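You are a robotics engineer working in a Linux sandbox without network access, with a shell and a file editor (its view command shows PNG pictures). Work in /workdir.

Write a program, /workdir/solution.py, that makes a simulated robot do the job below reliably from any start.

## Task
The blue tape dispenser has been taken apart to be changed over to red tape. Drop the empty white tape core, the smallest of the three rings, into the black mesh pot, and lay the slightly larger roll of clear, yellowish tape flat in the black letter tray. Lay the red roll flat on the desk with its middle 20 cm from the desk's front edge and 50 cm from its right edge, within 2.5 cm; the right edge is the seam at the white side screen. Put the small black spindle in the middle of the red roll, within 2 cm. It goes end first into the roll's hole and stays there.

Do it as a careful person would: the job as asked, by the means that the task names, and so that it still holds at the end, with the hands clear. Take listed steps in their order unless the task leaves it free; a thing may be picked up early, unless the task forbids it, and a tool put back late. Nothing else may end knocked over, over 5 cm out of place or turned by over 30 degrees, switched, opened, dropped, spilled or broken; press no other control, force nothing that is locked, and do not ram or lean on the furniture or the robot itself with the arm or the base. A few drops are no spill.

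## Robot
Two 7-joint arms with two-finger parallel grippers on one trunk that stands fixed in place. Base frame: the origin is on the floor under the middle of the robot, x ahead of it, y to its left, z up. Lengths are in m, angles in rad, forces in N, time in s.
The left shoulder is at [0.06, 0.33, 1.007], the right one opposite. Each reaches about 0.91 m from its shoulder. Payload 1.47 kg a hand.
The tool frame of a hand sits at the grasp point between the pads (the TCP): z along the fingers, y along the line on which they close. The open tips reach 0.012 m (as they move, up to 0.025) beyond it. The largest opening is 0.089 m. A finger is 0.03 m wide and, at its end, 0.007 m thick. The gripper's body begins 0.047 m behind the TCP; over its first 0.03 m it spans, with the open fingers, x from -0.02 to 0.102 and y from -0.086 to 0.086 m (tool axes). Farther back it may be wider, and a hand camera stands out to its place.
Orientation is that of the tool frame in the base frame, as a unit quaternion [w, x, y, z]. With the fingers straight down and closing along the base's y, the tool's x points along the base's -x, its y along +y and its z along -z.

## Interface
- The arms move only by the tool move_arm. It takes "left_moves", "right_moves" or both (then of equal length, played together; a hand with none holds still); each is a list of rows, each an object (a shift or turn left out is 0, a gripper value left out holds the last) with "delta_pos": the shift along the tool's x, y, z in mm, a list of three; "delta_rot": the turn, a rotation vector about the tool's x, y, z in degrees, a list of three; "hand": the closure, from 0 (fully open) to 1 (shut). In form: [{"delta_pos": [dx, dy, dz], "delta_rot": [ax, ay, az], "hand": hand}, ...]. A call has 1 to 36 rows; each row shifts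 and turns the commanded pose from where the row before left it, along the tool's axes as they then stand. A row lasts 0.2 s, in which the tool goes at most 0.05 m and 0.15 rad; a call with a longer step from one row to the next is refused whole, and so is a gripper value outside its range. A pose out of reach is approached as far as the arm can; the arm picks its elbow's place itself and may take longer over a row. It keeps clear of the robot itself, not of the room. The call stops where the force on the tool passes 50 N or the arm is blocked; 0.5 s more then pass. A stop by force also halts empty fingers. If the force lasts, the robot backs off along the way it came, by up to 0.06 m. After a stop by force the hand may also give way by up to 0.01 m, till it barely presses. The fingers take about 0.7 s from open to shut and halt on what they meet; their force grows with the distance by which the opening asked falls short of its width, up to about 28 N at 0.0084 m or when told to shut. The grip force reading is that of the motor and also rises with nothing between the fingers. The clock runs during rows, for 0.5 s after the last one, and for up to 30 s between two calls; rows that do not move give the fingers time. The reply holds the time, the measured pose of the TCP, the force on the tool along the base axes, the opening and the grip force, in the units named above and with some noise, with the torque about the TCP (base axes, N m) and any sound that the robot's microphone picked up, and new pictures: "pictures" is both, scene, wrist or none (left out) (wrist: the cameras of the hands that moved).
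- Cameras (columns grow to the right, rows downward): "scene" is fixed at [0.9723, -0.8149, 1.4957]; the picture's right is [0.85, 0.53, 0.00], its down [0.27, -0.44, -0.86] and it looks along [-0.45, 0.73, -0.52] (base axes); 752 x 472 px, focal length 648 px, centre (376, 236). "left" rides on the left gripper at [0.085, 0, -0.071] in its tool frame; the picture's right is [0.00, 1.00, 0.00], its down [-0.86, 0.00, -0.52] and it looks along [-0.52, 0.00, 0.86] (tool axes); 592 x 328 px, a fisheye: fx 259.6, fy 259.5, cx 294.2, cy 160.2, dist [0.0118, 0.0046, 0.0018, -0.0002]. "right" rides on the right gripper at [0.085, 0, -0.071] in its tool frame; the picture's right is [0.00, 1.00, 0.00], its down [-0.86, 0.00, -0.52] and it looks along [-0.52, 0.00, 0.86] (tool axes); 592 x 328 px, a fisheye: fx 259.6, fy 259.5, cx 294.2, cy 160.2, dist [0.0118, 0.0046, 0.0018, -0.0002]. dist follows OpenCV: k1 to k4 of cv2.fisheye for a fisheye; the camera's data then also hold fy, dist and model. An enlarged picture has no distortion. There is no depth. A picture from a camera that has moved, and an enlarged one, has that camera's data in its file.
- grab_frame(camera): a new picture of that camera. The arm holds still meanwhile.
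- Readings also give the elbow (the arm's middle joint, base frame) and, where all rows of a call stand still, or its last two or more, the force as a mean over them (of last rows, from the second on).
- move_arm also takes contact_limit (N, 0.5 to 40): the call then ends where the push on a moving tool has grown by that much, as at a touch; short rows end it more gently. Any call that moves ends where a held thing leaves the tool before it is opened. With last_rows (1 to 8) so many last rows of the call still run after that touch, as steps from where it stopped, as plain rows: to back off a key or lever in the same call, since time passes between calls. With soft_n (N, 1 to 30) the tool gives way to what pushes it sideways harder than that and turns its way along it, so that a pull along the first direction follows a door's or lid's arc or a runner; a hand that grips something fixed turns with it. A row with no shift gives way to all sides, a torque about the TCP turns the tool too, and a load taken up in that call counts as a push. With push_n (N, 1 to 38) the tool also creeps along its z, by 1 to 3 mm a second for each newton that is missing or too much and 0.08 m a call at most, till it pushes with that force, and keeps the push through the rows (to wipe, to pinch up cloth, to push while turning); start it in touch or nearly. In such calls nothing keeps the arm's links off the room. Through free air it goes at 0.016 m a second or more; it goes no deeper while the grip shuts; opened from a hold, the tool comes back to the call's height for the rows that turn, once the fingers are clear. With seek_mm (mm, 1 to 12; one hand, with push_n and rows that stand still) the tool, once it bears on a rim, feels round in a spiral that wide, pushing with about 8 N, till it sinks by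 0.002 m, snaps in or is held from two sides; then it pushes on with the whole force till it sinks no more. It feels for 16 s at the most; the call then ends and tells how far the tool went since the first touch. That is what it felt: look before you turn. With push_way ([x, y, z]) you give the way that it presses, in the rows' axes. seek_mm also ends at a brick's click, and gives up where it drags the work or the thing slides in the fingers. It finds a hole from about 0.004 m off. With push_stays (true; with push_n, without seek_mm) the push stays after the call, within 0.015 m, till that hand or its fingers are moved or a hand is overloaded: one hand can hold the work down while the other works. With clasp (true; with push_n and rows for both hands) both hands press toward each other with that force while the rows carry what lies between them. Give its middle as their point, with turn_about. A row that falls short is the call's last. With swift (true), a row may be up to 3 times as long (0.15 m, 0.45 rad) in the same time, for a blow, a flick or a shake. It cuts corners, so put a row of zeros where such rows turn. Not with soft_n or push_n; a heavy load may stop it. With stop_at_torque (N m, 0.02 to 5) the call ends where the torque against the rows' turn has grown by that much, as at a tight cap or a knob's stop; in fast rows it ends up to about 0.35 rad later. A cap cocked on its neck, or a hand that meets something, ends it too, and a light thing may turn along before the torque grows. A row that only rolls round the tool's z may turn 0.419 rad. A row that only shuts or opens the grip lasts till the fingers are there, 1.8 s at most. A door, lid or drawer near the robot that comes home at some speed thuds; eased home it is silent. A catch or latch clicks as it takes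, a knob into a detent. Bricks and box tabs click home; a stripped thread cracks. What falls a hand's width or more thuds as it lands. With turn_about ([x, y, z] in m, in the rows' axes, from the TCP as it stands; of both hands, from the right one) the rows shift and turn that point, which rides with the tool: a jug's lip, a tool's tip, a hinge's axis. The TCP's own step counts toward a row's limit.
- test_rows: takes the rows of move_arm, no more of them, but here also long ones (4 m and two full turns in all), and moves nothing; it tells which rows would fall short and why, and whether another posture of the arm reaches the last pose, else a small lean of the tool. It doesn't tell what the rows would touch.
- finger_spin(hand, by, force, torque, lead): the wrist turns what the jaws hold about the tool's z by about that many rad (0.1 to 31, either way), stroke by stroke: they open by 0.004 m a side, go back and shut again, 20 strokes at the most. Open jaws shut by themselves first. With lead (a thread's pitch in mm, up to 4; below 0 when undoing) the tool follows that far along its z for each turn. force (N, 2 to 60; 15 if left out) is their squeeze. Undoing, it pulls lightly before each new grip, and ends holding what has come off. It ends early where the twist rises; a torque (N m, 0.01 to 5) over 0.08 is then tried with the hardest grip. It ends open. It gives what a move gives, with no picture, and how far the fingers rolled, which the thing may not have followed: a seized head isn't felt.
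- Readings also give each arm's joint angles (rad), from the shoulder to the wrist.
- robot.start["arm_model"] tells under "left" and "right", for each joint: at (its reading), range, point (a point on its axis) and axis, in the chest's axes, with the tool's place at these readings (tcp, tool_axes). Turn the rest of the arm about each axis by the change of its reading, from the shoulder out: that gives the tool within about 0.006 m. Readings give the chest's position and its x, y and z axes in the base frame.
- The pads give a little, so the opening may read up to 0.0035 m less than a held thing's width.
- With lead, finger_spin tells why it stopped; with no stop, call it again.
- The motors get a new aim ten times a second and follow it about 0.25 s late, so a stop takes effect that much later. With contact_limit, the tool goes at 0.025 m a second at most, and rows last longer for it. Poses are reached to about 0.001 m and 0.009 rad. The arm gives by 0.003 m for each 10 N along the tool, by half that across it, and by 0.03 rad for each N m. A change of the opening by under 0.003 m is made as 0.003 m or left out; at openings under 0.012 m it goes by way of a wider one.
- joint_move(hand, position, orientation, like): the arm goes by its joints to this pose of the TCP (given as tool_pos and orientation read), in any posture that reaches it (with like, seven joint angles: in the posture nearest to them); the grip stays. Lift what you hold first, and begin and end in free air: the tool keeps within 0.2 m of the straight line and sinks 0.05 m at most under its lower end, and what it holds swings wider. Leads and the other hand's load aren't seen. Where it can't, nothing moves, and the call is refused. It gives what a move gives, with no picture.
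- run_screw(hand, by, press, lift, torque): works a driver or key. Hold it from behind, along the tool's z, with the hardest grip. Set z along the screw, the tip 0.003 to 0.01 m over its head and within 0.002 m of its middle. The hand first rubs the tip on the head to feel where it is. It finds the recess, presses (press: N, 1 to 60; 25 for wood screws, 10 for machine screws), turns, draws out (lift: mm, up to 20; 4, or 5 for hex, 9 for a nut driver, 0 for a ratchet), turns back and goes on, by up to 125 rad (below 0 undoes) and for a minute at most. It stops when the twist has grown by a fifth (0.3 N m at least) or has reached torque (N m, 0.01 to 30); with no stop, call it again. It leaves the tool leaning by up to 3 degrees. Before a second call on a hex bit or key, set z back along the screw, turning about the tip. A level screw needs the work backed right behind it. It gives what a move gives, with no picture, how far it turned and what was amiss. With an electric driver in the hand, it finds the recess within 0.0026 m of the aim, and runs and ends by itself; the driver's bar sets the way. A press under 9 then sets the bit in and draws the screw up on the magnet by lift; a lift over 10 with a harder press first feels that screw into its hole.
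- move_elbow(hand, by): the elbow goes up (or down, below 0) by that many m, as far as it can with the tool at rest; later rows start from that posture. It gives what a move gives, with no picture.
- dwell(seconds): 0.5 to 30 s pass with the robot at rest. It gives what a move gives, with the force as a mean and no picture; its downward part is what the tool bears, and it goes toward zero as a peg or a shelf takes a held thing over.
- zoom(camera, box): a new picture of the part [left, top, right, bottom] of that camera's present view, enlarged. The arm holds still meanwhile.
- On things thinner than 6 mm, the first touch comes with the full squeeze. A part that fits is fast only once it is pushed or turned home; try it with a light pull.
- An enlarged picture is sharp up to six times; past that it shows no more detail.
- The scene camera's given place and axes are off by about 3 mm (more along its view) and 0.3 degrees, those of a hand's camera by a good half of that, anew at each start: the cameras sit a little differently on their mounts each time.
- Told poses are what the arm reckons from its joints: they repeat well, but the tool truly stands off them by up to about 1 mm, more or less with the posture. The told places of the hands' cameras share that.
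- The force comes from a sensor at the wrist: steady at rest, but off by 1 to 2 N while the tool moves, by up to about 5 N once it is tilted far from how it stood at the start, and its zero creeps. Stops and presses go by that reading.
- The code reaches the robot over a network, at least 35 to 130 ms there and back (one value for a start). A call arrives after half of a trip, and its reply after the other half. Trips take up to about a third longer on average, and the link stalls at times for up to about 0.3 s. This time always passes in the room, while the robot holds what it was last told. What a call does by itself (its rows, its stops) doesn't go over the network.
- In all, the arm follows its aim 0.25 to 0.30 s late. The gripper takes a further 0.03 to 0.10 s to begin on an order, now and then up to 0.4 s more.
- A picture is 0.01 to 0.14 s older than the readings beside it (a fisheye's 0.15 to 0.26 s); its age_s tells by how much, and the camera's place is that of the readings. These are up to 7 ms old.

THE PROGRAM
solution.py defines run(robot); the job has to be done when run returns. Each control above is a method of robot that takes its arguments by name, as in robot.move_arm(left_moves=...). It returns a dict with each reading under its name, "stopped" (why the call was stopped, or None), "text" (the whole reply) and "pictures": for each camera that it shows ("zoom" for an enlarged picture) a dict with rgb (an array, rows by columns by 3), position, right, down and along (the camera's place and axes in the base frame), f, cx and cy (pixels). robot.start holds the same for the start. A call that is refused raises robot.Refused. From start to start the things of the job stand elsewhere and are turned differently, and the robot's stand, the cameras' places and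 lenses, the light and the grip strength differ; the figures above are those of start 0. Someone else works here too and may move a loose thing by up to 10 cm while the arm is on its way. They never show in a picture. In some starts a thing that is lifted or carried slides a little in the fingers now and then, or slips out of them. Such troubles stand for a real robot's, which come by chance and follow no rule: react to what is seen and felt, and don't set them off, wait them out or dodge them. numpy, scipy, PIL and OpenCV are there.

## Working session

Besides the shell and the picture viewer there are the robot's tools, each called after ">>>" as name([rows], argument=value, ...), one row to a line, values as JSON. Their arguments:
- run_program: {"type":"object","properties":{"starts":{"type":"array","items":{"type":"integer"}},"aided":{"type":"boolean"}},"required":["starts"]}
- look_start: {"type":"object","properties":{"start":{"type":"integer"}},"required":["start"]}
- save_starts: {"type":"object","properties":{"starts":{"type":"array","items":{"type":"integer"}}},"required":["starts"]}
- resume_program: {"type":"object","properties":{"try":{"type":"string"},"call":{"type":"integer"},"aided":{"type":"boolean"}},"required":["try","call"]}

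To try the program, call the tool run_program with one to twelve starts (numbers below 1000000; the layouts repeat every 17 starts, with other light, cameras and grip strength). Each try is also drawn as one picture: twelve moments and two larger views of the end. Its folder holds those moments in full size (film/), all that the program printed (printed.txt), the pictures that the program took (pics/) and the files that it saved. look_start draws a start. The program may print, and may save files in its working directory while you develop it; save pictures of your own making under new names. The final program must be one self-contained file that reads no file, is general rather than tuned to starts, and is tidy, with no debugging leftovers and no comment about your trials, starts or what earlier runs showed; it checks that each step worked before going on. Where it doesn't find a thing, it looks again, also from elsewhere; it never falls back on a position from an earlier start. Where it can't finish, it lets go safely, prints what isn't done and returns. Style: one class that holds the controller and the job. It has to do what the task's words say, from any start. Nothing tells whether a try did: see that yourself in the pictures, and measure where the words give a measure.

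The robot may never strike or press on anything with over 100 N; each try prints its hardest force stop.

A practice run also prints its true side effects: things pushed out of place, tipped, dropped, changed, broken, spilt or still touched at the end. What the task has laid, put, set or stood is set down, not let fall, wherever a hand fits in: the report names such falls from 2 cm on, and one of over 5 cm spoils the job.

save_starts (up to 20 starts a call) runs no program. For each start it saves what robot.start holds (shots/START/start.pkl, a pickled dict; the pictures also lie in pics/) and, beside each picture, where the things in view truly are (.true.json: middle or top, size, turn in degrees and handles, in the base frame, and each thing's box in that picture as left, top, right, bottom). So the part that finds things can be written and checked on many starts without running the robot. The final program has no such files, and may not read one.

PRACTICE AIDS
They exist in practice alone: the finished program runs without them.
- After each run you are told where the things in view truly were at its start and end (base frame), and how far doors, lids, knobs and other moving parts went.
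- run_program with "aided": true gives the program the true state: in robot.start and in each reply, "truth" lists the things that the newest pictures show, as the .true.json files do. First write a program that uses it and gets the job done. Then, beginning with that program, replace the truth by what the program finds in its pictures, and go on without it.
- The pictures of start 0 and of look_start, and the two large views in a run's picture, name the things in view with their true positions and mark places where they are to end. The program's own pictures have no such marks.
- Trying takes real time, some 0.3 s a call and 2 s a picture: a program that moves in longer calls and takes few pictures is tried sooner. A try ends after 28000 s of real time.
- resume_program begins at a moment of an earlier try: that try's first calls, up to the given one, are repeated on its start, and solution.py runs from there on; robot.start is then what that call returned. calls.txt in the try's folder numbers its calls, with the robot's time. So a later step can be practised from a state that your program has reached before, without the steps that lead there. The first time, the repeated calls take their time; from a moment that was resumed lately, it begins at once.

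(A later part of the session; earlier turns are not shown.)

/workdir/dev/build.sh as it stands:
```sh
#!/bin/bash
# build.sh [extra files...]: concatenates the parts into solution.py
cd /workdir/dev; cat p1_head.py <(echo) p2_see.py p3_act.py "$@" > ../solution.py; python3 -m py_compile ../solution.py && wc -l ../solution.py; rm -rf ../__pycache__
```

>>> run_program(starts=[3008,3009,3010,3011,3012,3013,3014,3015], aided=true)

```text
start 3008: the program ran to its end; ended at 429 s after 228 calls; force stops 0; side effects: none; picture: runs/014_start3008/film.png
truly, at the start (base frame, m): empty tape core middle [0.458, -0.047, 0.756], turned -162.0 degrees; pen pot middle [0.57, 0.295, 0.799], turned 141.0 degrees; clear tape roll middle [0.801, -0.072, 0.756], turned -90.0 degrees; letter tray middle [0.559, -0.305, 0.782], turned -96.0 degrees; red marking tape middle [0.746, 0.247, 0.756], turned 5.0 degrees; middle desk top [0.69, 0.08, 0.75], turned -90.0 degrees; tape spindle middle [0.476, 0.082, 0.765], turned 34.0 degrees
truly, at the end (base frame, m): empty tape core middle [0.567, 0.296, 0.76], turned -119.0 degrees; pen pot middle [0.57, 0.295, 0.799], turned 141.0 degrees; clear tape roll middle [0.56, -0.305, 0.76], turned -106.0 degrees; letter tray middle [0.559, -0.305, 0.782], turned -96.0 degrees; red marking tape middle [0.6, 0.038, 0.756], turned -16.0 degrees; middle desk top [0.69, 0.08, 0.75], turned -90.0 degrees; tape spindle middle [0.6, 0.038, 0.765], turned 28.0 degrees; stapler arm middle [0.531, -0.651, 0.791], turned to -0.0 degrees (shut 0.0, open 9.0); eraser middle [0.54, 0.48, 0.756], turned -90.0 degrees; stapler middle [0.53, -0.65, 0.766], turned -20.0 degrees
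truly, parts that move: stapler arm turns from 0 (shut) to 9 (open) degrees: -0 at the start, -0 to -0 on the way, -0 at the end; front right aerial turns from 0 (shut) to -75 (open) degrees: -16.2 at the start, -16.2 to -16.2 on the way, -16.2 at the end; pairing button slides from 0 (shut) to 2 (open) mm: -0 at the start, -0 to -0 on the way, -0 at the end; wi-fi button slides from 0 (shut) to 2 (open) mm: -0 at the start, -0 to -0 on the way, -0 at the end; router power button slides from 0 (shut) to 2 (open) mm: -0 at the start, -0 to -0 on the way, -0 at the end; right aerial turns from 0 (shut) to -75 (open) degrees: -5.1 at the start, -5.1 to -5.1 on the way, -5.1 at the end; cable flap turns from 0 (shut) to 100 (open) degrees: 27 at the start, 27 to 27 on the way, 27 at the end; socket switch turns from -9 (shut) to 9 (open) degrees: 9 at the start, 9 to 9 on the way, 9 at the end
mode ('tip', 'spindle', 0.97, (0, 0))
Trouble: the spindle is not in the hand.
All four steps are done.

start 3009: the program ran to its end; ended at 395 s after 217 calls; force stops 0; side effects: none; picture: runs/014_start3009/film.png
truly, at the start (base frame, m): empty tape core middle [0.672, -0.045, 0.756], turned -118.0 degrees; pen pot middle [0.558, 0.278, 0.799], turned -166.0 degrees; clear tape roll middle [0.801, -0.072, 0.756], turned -90.0 degrees; letter tray middle [0.6, -0.261, 0.782], turned 177.0 degrees; red marking tape middle [0.426, 0.13, 0.756], turned 118.0 degrees; middle desk top [0.69, 0.08, 0.75], turned -90.0 degrees; tape spindle middle [0.512, 0.033, 0.765], turned 94.0 degrees; eraser middle [0.54, 0.48, 0.756], turned -90.0 degrees
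truly, at the end (base frame, m): empty tape core middle [0.561, 0.278, 0.76], turned -34.0 degrees; pen pot middle [0.558, 0.278, 0.799], turned -166.0 degrees; clear tape roll middle [0.6, -0.258, 0.76], turned -102.0 degrees; letter tray middle [0.6, -0.261, 0.782], turned 177.0 degrees; red marking tape middle [0.602, 0.043, 0.756], turned 117.0 degrees; middle desk top [0.69, 0.08, 0.75], turned -90.0 degrees; tape spindle middle [0.602, 0.044, 0.765], turned 90.0 degrees; stapler arm middle [0.531, -0.651, 0.791], turned to -0.0 degrees (shut 0.0, open 9.0); eraser middle [0.54, 0.48, 0.756], turned -90.0 degrees; stapler middle [0.53, -0.65, 0.766], turned -20.0 degrees
truly, parts that move: stapler arm turns from 0 (shut) to 9 (open) degrees: -0 at the start, -0 to -0 on the way, -0 at the end; front right aerial turns from 0 (shut) to -75 (open) degrees: -16.2 at the start, -16.2 to -16.2 on the way, -16.2 at the end; pairing button slides from 0 (shut) to 2 (open) mm: -0 at the start, -0 to -0 on the way, -0 at the end; wi-fi button slides from 0 (shut) to 2 (open) mm: -0 at the start, -0 to -0 on the way, -0 at the end; router power button slides from 0 (shut) to 2 (open) mm: -0 at the start, -0 to -0 on the way, -0 at the end; right aerial turns from 0 (shut) to -75 (open) degrees: -5.1 at the start, -5.1 to -5.1 on the way, -5.1 at the end; cable flap turns from 0 (shut) to 100 (open) degrees: 27 at the start, 27 to 27 on the way, 27 at the end; tape end slides from 0 (shut) to 90 (open) mm: 0 at the start, 0 to 0 on the way, -0 at the end
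mode ('tip', 'spindle', 0.97, (0.03, 0))
Trouble: the spindle is not in the hand.
All four steps are done.

start 3010: the program ran to its end; ended at 871 s after 535 calls; force stops 0; side effects: none; picture: runs/014_start3010/film.png
truly, at the start (base frame, m): empty tape core middle [0.637, -0.012, 0.756], turned -167.0 degrees; pen pot middle [0.477, 0.254, 0.799], turned 171.0 degrees; clear tape roll middle [0.801, -0.122, 0.756], turned -90.0 degrees; letter tray middle [0.539, -0.343, 0.782], turned 20.0 degrees; red marking tape middle [0.727, 0.137, 0.756], turned -128.0 degrees; middle desk top [0.69, 0.03, 0.75], turned -90.0 degrees; tape spindle middle [0.523, 0.178, 0.765], turned 48.0 degrees
truly, at the end (base frame, m): empty tape core middle [0.474, 0.258, 0.76], turned -143.0 degrees; pen pot middle [0.476, 0.257, 0.799], turned 170.0 degrees; clear tape roll middle [0.538, -0.34, 0.76], turned -107.0 degrees; letter tray middle [0.539, -0.343, 0.782], turned 20.0 degrees; red marking tape middle [0.599, -0.009, 0.756], turned -143.0 degrees; middle desk top [0.69, 0.03, 0.75], turned -90.0 degrees; tape spindle middle [0.574, 0.082, 0.762], turned 41.0 degrees; eraser middle [0.54, 0.43, 0.756], turned -90.0 degrees; stapler arm middle [0.531, -0.701, 0.791], turned to -0.0 degrees (shut 0.0, open 9.0); stapler middle [0.53, -0.7, 0.766], turned -20.0 degrees
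truly, parts that move: stapler arm turns from 0 (shut) to 9 (open) degrees: -0 at the start, -0 to -0 on the way, -0 at the end; front right aerial turns from 0 (shut) to -75 (open) degrees: -16.2 at the start, -16.2 to -16.2 on the way, -16.2 at the end; wi-fi button slides from 0 (shut) to 2 (open) mm: -0 at the start, -0 to -0 on the way, -0 at the end; pairing button slides from 0 (shut) to 2 (open) mm: -0 at the start, -0 to -0 on the way, -0 at the end; router power button slides from 0 (shut) to 2 (open) mm: -0 at the start, -0 to -0 on the way, -0 at the end; right aerial turns from 0 (shut) to -75 (open) degrees: -5.1 at the start, -5.1 to -5.1 on the way, -5.1 at the end; cable flap turns from 0 (shut) to 100 (open) degrees: 27 at the start, 27 to 27 on the way, 27 at the end; tape end slides from 0 (shut) to 90 (open) mm: 0 at the start, 0 to 0 on the way, 0 at the end
mode ('tip', 'spindle', 0.6, (0, 0))
Trouble: the spindle is not to be seen.
Trouble: the spindle is not in the hand.
Trouble: the spindle is not to be seen.
Trouble: there is no way to move the spindle.
Trouble: the spindle is not to be seen.
Trouble: the spindle is not to be seen.
Trouble: the spindle is not to be seen.
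Trouble: the spindle is not to be seen.
Trouble: the pot is not to be seen.
Trouble: the spindle is not to be seen.
Trouble: the spindle is not to be seen.
Trouble: there is no way to move the spindle.
Not done: put the spindle into the red roll.

start 3011: the program ran to its end; ended at 405 s after 227 calls; force stops 0; side effects: none; picture: runs/014_start3011/film.png
truly, at the start (base frame, m): empty tape core middle [0.696, -0.011, 0.756], turned 91.0 degrees; pen pot middle [0.598, 0.441, 0.799], turned -67.0 degrees; clear tape roll middle [0.751, -0.072, 0.756], turned -90.0 degrees; letter tray middle [0.458, -0.238, 0.782], turned 4.0 degrees; red marking tape middle [0.558, 0.21, 0.756], turned 141.0 degrees; middle desk top [0.64, 0.08, 0.75], turned -90.0 degrees; tape spindle middle [0.621, 0.103, 0.765], turned -16.0 degrees; eraser middle [0.49, 0.48, 0.756], turned -90.0 degrees
truly, at the end (base frame, m): empty tape core middle [0.598, 0.442, 0.76], turned 127.0 degrees; pen pot middle [0.598, 0.441, 0.799], turned -67.0 degrees; clear tape roll middle [0.428, -0.246, 0.76], turned -86.0 degrees; letter tray middle [0.428, -0.248, 0.782], turned 6.0 degrees; red marking tape middle [0.552, 0.039, 0.756], turned 124.0 degrees; middle desk top [0.64, 0.08, 0.75], turned -90.0 degrees; tape spindle middle [0.552, 0.039, 0.765], turned -36.0 degrees; stapler arm middle [0.481, -0.65, 0.791], turned to -0.0 degrees (shut 0.0, open 9.0); eraser middle [0.49, 0.48, 0.756], turned -90.0 degrees; stapler middle [0.48, -0.65, 0.766], turned -20.0 degrees; highlighter middle [0.64, -0.65, 0.759], turned -10.0 degrees
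truly, parts that move: stapler arm turns from 0 (shut) to 9 (open) degrees: -0 at the start, -0 to -0 on the way, -0 at the end; front right aerial turns from 0 (shut) to -75 (open) degrees: -16.2 at the start, -16.2 to -16.2 on the way, -16.2 at the end; pairing button slides from 0 (shut) to 2 (open) mm: -0 at the start, -0 to -0 on the way, -0 at the end; wi-fi button slides from 0 (shut) to 2 (open) mm: -0 at the start, -0 to -0 on the way, -0 at the end; right aerial turns from 0 (shut) to -75 (open) degrees: -5.1 at the start, -5.1 to -5.1 on the way, -5.1 at the end; router power button slides from 0 (shut) to 2 (open) mm: -0 at the start, -0 to -0 on the way, -0 at the end; left aerial turns from 0 (shut) to -75 (open) degrees: -11.8 at the start, -11.8 to -11.8 on the way, -11.8 at the end; cable flap turns from 0 (shut) to 100 (open) degrees: 27 at the start, 27 to 27 on the way, 27 at the end
mode ('drop', 'clear', 0.6, 0.02)
Trouble: the clear is not in the hand.
Trouble: the clear is not to be seen.
All four steps are done.

start 3012: the program ran to its end; ended at 842 s after 497 calls; force stops 0; side effects: tray was pushed out of place; tray was dropped, not set down; picture: runs/014_start3012/film.png
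truly, at the start (base frame, m): empty tape core middle [0.728, 0.085, 0.756], turned -21.0 degrees; pen pot middle [0.686, 0.48, 0.799], turned -129.0 degrees; clear tape roll middle [0.801, -0.022, 0.756], turned -90.0 degrees; letter tray middle [0.537, -0.161, 0.782], turned -16.0 degrees; red marking tape middle [0.682, 0.384, 0.756], turned -2.0 degrees; middle desk top [0.69, 0.13, 0.75], turned -90.0 degrees; tape spindle middle [0.497, 0.125, 0.765], turned 119.0 degrees
truly, at the end (base frame, m): empty tape core middle [0.685, 0.479, 0.76], turned -12.0 degrees; pen pot middle [0.686, 0.48, 0.799], turned -129.0 degrees; clear tape roll middle [0.529, -0.112, 0.756], turned -17.0 degrees; letter tray middle [0.136, -0.267, 0.066], turned -42.0 degrees; red marking tape middle [0.682, 0.384, 0.756], turned -2.0 degrees; middle desk top [0.69, 0.13, 0.75], turned -90.0 degrees; tape spindle middle [0.497, 0.125, 0.765], turned 119.0 degrees; tape end middle [0.521, -0.134, 0.756], slid to 0.0 (shut 0.0, open 0.09); eraser middle [0.54, 0.53, 0.756], turned -90.0 degrees; tape dispenser middle [0.812, 0.137, 0.776], turned -90.0 degrees
truly, parts that move: stapler arm turns from 0 (shut) to 9 (open) degrees: -0 at the start, -0 to -0 on the way, -0 at the end; front right aerial turns from 0 (shut) to -75 (open) degrees: -16.2 at the start, -16.2 to -16.2 on the way, -16.2 at the end; pairing button slides from 0 (shut) to 2 (open) mm: -0 at the start, -0 to -0 on the way, -0 at the end; wi-fi button slides from 0 (shut) to 2 (open) mm: -0 at the start, -0 to -0 on the way, -0 at the end; right aerial turns from 0 (shut) to -75 (open) degrees: -5.1 at the start, -5.1 to -5.1 on the way, -5.1 at the end; router power button slides from 0 (shut) to 2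 (open) mm: -0 at the start, -0 to -0 on the way, -0 at the end; tape end slides from 0 (shut) to 90 (open) mm: 0 at the start, 0 to 0 on the way, 0 at the end; cable flap turns from 0 (shut) to 100 (open) degrees: 27 at the start, 27 to 27 on the way, 27 at the end
mode ('drop', 'clear', 1.0, 0.0)
Trouble: the clear is not in the hand.
Trouble: there is no way to move the clear.
Trouble: there is no way to move the clear.
Trouble: there is no way to move the clear.
Trouble: there is no way to move the clear.
Trouble: there is no way to move the clear.
Trouble: there is no way to move the clear.
Trouble: there is no way to move the clear.
Trouble: there is no way to move the clear.
ABORTED by guard

start 3013: the program ran to its end; ended at 368 s after 201 calls; force stops 0; side effects: spare roll was dropped, not set down; picture: runs/014_start3013/film.png
truly, at the start (base frame, m): empty tape core middle [0.654, 0.096, 0.756], turned 98.0 degrees; pen pot middle [0.715, 0.454, 0.799], turned 45.0 degrees; clear tape roll middle [0.801, -0.072, 0.756], turned -90.0 degrees; letter tray middle [0.585, -0.286, 0.782], turned 81.0 degrees; red marking tape middle [0.509, -0.018, 0.756], turned 179.0 degrees; middle desk top [0.69, 0.08, 0.75], turned -90.0 degrees; tape spindle middle [0.47, 0.1, 0.765], turned 17.0 degrees
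truly, at the end (base frame, m): empty tape core middle [0.715, 0.455, 0.76], turned 127.0 degrees; pen pot middle [0.715, 0.454, 0.799], turned 45.0 degrees; clear tape roll middle [0.586, -0.285, 0.76], turned -104.0 degrees; letter tray middle [0.585, -0.286, 0.782], turned 81.0 degrees; red marking tape middle [0.6, 0.035, 0.756], turned 44.0 degrees; middle desk top [0.69, 0.08, 0.75], turned -90.0 degrees; tape spindle middle [0.6, 0.035, 0.765], turned 28.0 degrees; stapler arm middle [0.531, -0.651, 0.791], turned to -0.0 degrees (shut 0.0, open 9.0); eraser middle [0.54, 0.48, 0.756], turned -90.0 degrees; stapler middle [0.53, -0.65, 0.766], turned -20.0 degrees; tape end middle [0.562, -0.278, 0.76], slid to 0.0 (shut 0.0, open 0.09)
truly, parts that move: stapler arm turns from 0 (shut) to 9 (open) degrees: -0 at the start, -0 to -0 on the way, -0 at the end; front right aerial turns from 0 (shut) to -75 (open) degrees: -16.2 at the start, -16.2 to -16.2 on the way, -16.2 at the end; pairing button slides from 0 (shut) to 2 (open) mm: -0 at the start, -0 to -0 on the way, -0 at the end; wi-fi button slides from 0 (shut) to 2 (open) mm: -0 at the start, -0 to -0 on the way, -0 at the end; router power button slides from 0 (shut) to 2 (open) mm: -0 at the start, -0 to -0 on the way, -0 at the end; right aerial turns from 0 (shut) to -75 (open) degrees: -5.1 at the start, -5.1 to -5.1 on the way, -5.1 at the end; cable flap turns from 0 (shut) to 100 (open) degrees: 27 at the start, 27 to 27 on the way, 27 at the end; tape end slides from 0 (shut) to 90 (open) mm: 0 at the start, 0 to 0 on the way, 0 at the end
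mode ('drop', 'red', 0.5, 0.08, 0.6)
Trouble: the red is not in the hand.
All four steps are done.

start 3014: the program ran to its end; ended at 300 s after 171 calls; force stops 0; side effects: none; picture: runs/014_start3014/film.png
truly, at the start (base frame, m): empty tape core middle [0.51, 0.15, 0.756], turned 137.0 degrees; pen pot middle [0.491, 0.25, 0.799], turned 126.0 degrees; clear tape roll middle [0.801, -0.072, 0.756], turned -90.0 degrees; letter tray middle [0.548, -0.308, 0.782], turned 155.0 degrees; red marking tape middle [0.475, -0.014, 0.756], turned 111.0 degrees; middle desk top [0.69, 0.08, 0.75], turned -90.0 degrees; tape spindle middle [0.616, -0.064, 0.765], turned 35.0 degrees
truly, at the end (base frame, m): empty tape core middle [0.49, 0.25, 0.76], turned 167.0 degrees; pen pot middle [0.491, 0.25, 0.799], turned 126.0 degrees; clear tape roll middle [0.61, -0.238, 0.76], turned -121.0 degrees; letter tray middle [0.548, -0.308, 0.782], turned 155.0 degrees; red marking tape middle [0.603, 0.04, 0.756], turned 148.0 degrees; middle desk top [0.69, 0.08, 0.75], turned -90.0 degrees; tape spindle middle [0.603, 0.04, 0.765], turned 32.0 degrees; stapler arm middle [0.531, -0.651, 0.791], turned to -0.0 degrees (shut 0.0, open 9.0); eraser middle [0.54, 0.48, 0.756], turned -90.0 degrees; stapler middle [0.53, -0.65, 0.766], turned -20.0 degrees
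truly, parts that move: stapler arm turns from 0 (shut) to 9 (open) degrees: -0 at the start, -0 to -0 on the way, -0 at the end; front right aerial turns from 0 (shut) to -75 (open) degrees: -16.2 at the start, -16.2 to -16.2 on the way, -16.2 at the end; pairing button slides from 0 (shut) to 2 (open) mm: -0 at the start, -0 to -0 on the way, -0 at the end; wi-fi button slides from 0 (shut) to 2 (open) mm: -0 at the start, -0 to -0 on the way, -0 at the end; router power button slides from 0 (shut) to 2 (open) mm: -0 at the start, -0 to -0 on the way, -0 at the end; right aerial turns from 0 (shut) to -75 (open) degrees: -5.1 at the start, -5.1 to -5.1 on the way, -5.1 at the end; cable flap turns from 0 (shut) to 100 (open) degrees: 27 at the start, 27 to 27 on the way, 27 at the end; socket switch turns from -9 (shut) to 9 (open) degrees: 9 at the start, 9 to 9 on the way, 9 at the end
mode ('belief', 'tray', (0.06, 0.07))
Trouble: there is no way to move the spindle.
All four steps are done.

start 3015: the program ran to its end; ended at 355 s after 194 calls; force stops 0; side effects: none; picture: runs/014_start3015/film.png
truly, at the start (base frame, m): empty tape core middle [0.452, -0.001, 0.756], turned -4.0 degrees; pen pot middle [0.751, 0.505, 0.799], turned 15.0 degrees; clear tape roll middle [0.801, -0.072, 0.756], turned -90.0 degrees; letter tray middle [0.567, -0.313, 0.782], turned -80.0 degrees; red marking tape middle [0.704, 0.023, 0.756], turned 103.0 degrees; middle desk top [0.69, 0.08, 0.75], turned -90.0 degrees; tape spindle middle [0.689, 0.127, 0.765], turned -72.0 degrees
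truly, at the end (base frame, m): empty tape core middle [0.749, 0.505, 0.76], turned 61.0 degrees; pen pot middle [0.751, 0.505, 0.799], turned 15.0 degrees; clear tape roll middle [0.568, -0.315, 0.76], turned -108.0 degrees; letter tray middle [0.567, -0.313, 0.782], turned -80.0 degrees; red marking tape middle [0.603, 0.036, 0.756], turned 100.0 degrees; middle desk top [0.69, 0.08, 0.75], turned -90.0 degrees; tape spindle middle [0.603, 0.036, 0.765], turned -93.0 degrees; stapler arm middle [0.531, -0.651, 0.791], turned to -0.0 degrees (shut 0.0, open 9.0); eraser middle [0.54, 0.48, 0.756], turned -90.0 degrees; stapler middle [0.53, -0.65, 0.766], turned -20.0 degrees
truly, parts that move: stapler arm turns from 0 (shut) to 9 (open) degrees: -0 at the start, -0 to -0 on the way, -0 at the end; front right aerial turns from 0 (shut) to -75 (open) degrees: -16.2 at the start, -16.2 to -16.2 on the way, -16.2 at the end; pairing button slides from 0 (shut) to 2 (open) mm: -0 at the start, -0 to -0 on the way, -0 at the end; wi-fi button slides from 0 (shut) to 2 (open) mm: -0 at the start, -0 to -0 on the way, -0 at the end; router power button slides from 0 (shut) to 2 (open) mm: -0 at the start, -0 to -0 on the way, -0 at the end; right aerial turns from 0 (shut) to -75 (open) degrees: -5.1 at the start, -5.1 to -5.1 on the way, -5.1 at the end; tape end slides from 0 (shut) to 90 (open) mm: 0 at the start, 0 to 0 on the way, 0 at the end; cable flap turns from 0 (shut) to 100 (open) degrees: 27 at the start, 27 to 27 on the way, 27 at the end
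mode ('letgo',)
Trouble: fault.
All four steps are done.
```

```bash
cd /workdir; dev/build.sh debug.py
```

```text
1254 ../solution.py
```

```bash
cd /workdir
f(){ grep -v "find_tray\|find_pot\|note_pot\|stopped\|find_rings\|RAISED\| survey\|look_into" | sed 's/((0.0000 0.0150).*0.0118))//; s/) (0.*//' | cut -c1-190; }
for s in 3011 3012 3013; do echo == $s; grep -B3 -A12 FAULT runs/014_start$s/trace.txt | f; done; echo; sed -n '/FAULT/,$p' runs/014_start3013/trace.txt | f | grep "red" | head -12
```

```text
== 3011
104 #61 p26 look_at (right clear 0.0200) -> 0.0002
110 #64 p26 take (clear False) -> (right [-0.003, 0.0, 0.0227] [0.455, -0.2366, 0.7827, 0.2321, 0.2793, 0.0])
110     gap 0.0423 [0.7485, -0.0727, 0.7787, 0.3578, 0.2792, -0.0015] [0.3, 0.2, 0.2] [0.342, 0.962, 0.023, 1.23, -0.031, 0.67, 0.016]
114 FAULT drop clear [0.5724, -0.1711, 0.8377, 0.3578, 0.2792, -0.0015]
128 #72 p26 put_back () -> None
175 #103 p43 find_spindles ([0.6233, 0.104, 0.765] 0.0300 ) -> ((0.6599 [0.6232, 0.104, 0.765] [0.0, 0.0, 1.0]
175     {core:[0.6001, 0.4411, 0.76] red:[0.5594, 0.2099, 0.756] spindle:[0.6232, 0.104, 0.765]} [0.0, 0.0, 1.0] {left:[-0.0019, -0.0001, 0.0015] right:[-0.0015, 0.0008, 0.0009]}
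175 #103 p43 put_back () -> None
== 3012
107 #63 p26 take (clear False) -> (right [-0.0085, 0.0, 0.023] [0.5335, -0.1603, 0.7841, 0.3442, 0.5585, 0.0])
107     gap 0.0425 [0.798, -0.0247, 0.7804, 0.907, 0.5572, 0.0058] [0.2, 0.2, 0.5] [0.22, 1.168, 0.23, 0.97, 0.218, 0.572, -0.805]
113   SOUND heard: thud, thud
113 FAULT drop clear [0.5335, -0.1603, 0.8191, 0.907, 0.5572, 0.0058]
123 #71 p26 put_back () -> None
172 #102 p43 find_spindles ([0.4965, 0.1256, 0.765] 0.0300 ) -> ((0.6542 [0.4962, 0.1257, 0.765] [0.0, 0.0, 1.0]
172     {red:[0.6802, 0.3854, 0.756] clear:[0.5347, -0.1581, 0.756] core:[0.6847, 0.4799, 0.76] spindle:[0.4962, 0.1257, 0.765]} [0.0, 0.0, 1.0] {left:[-0.001, -0.0002, -0.0006] right:[-0.00
186 #107 p45 look_at (right clear 0.1300) -> 0.0011
== 3013
149 #84 p33 look_at (left red 0.0200) -> 0.0002
154 #86 p33 take (red False) -> (left [0.0, 0.0, 0.0186] [0.602, 0.039, 0.7746, -0.4927, 0.0, 0.0])
154     gap 0.0455 [0.5105, -0.0198, 0.7746, -0.6599, -0.0, 0.0] [0.1, -0.7, 0.3] [0.627, 0.588, 0.037, 1.813, -0.03, 0.742, 0.021]
160 FAULT drop red [0.5562, 0.0097, 0.8943, -0.6564, 0.5955, -0.0053]
161   SOUND heard: thud
175 #96 p33 put_back () -> None
220 #126 p50 find_spindles ([0.4705, 0.1001, 0.765] 0.0300 ) -> ((0.6560 [0.4717, 0.1002, 0.765] [0.0, 0.0, 1.0]
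220     {red:[0.6189, -0.0004, 0.756] core:[0.7163, 0.4556, 0.76] clear:[0.586, -0.2843, 0.76] spindle:[0.4717, 0.1002, 0.765]} [0.0, 0.0, 1.0] {left:[-0.0004, -0.0003, -0.0] right:[0.0013, 

160 FAULT drop red [0.5562, 0.0097, 0.8943, -0.6564, 0.5955, -0.0053]
220     {red:[0.6189, -0.0004, 0.756] core:[0.7163, 0.4556, 0.76] clear:[0.586, -0.2843, 0.76] spindle:[0.4717, 0.1002, 0.765]} [0.0, 0.0, 1.0] {left:[-0.0004, -0.0003, -0.0] right:[0.0013, 
229 #130 p52 look_at (left red 0.1300) -> 0.0020
235 #134 p54 look_at (left red 0.1300) -> 0.0002
243 #137 p55 look_at (left red 0.0200) -> 0.0002
249 #140 p55 take (red False) -> (left [0.0, 0.0, 0.0186] [0.602, 0.039, 0.7746, -0.4927, 0.0, 0.0])
251 #141 p55 carry (left red [0.0, 0.0, 0.0186] [0.602, 0.039, 0.8096, -0.4927, 0.0, 0.0] ()) -> None
262 #147 p56 look_at (left red 0.0400) -> 0.0012
262 #147 p56 do_step (red) -> None
292 #159 p59 carry (left spindle [0.0, 0.0, 0.0234] [0.5678, 0.0572, 0.8184, -0.4929, 0.0, 0.0] (red)) -> None
363     {clear:[0.5859, -0.2844, 0.76] core:[0.7165, 0.4542, 0.76] red:[0.6026, 0.0365, 0.756] spindle:[0.6026, 0.0365, 0.7653]} [0.0, 0.0, 1.0] {left:[-0.0004, -0.0006, 0.0003] right:[0.001
```

View /workdir/runs/014_start3013/film.png

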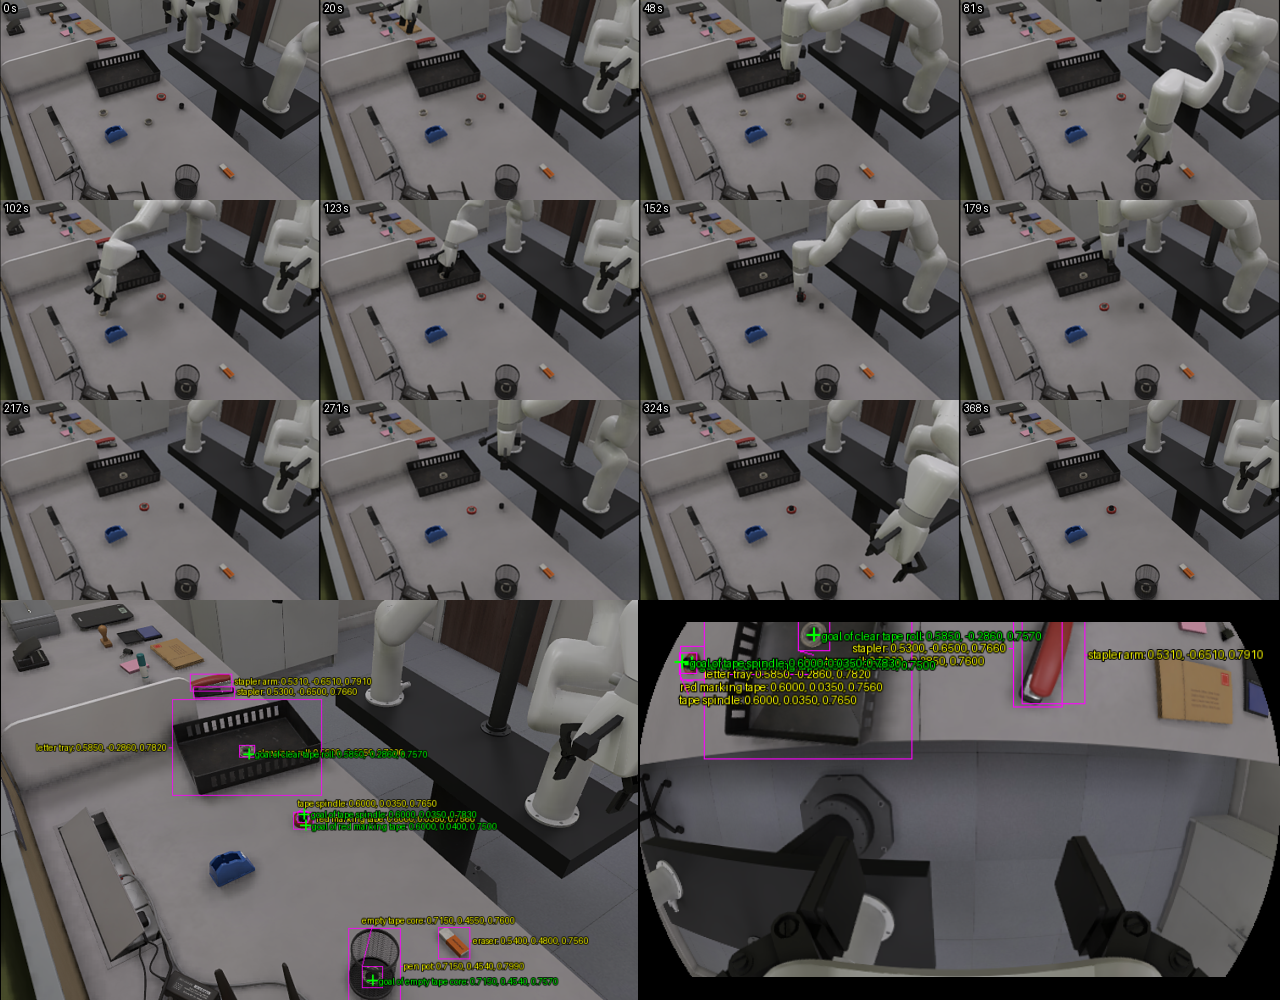

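```bash
cd /workdir; ls; ls dev; cat dev/build.sh; wc -l dev/p*.py
```

```text
dev
pics
runs
shots
solution.py
start0
tab.py
base.py
build.sh
debug.py
fault.py
gv.py
keep
mkmodes.py
modes.py
off.py
p1_head.py
p2_see.py
p3_act.py
util.py
v0.py
#!/bin/bash
# build.sh [extra files...]: concatenates the parts into solution.py
cd /workdir/dev; cat p1_head.py <(echo) p2_see.py p3_act.py "$@" > ../solution.py; python3 -m py_compile ../solution.py && wc -l ../solution.py; rm -rf ../__pycache__
  264 dev/p1_head.py
  352 dev/p2_see.py
  579 dev/p3_act.py
 1195 total
```

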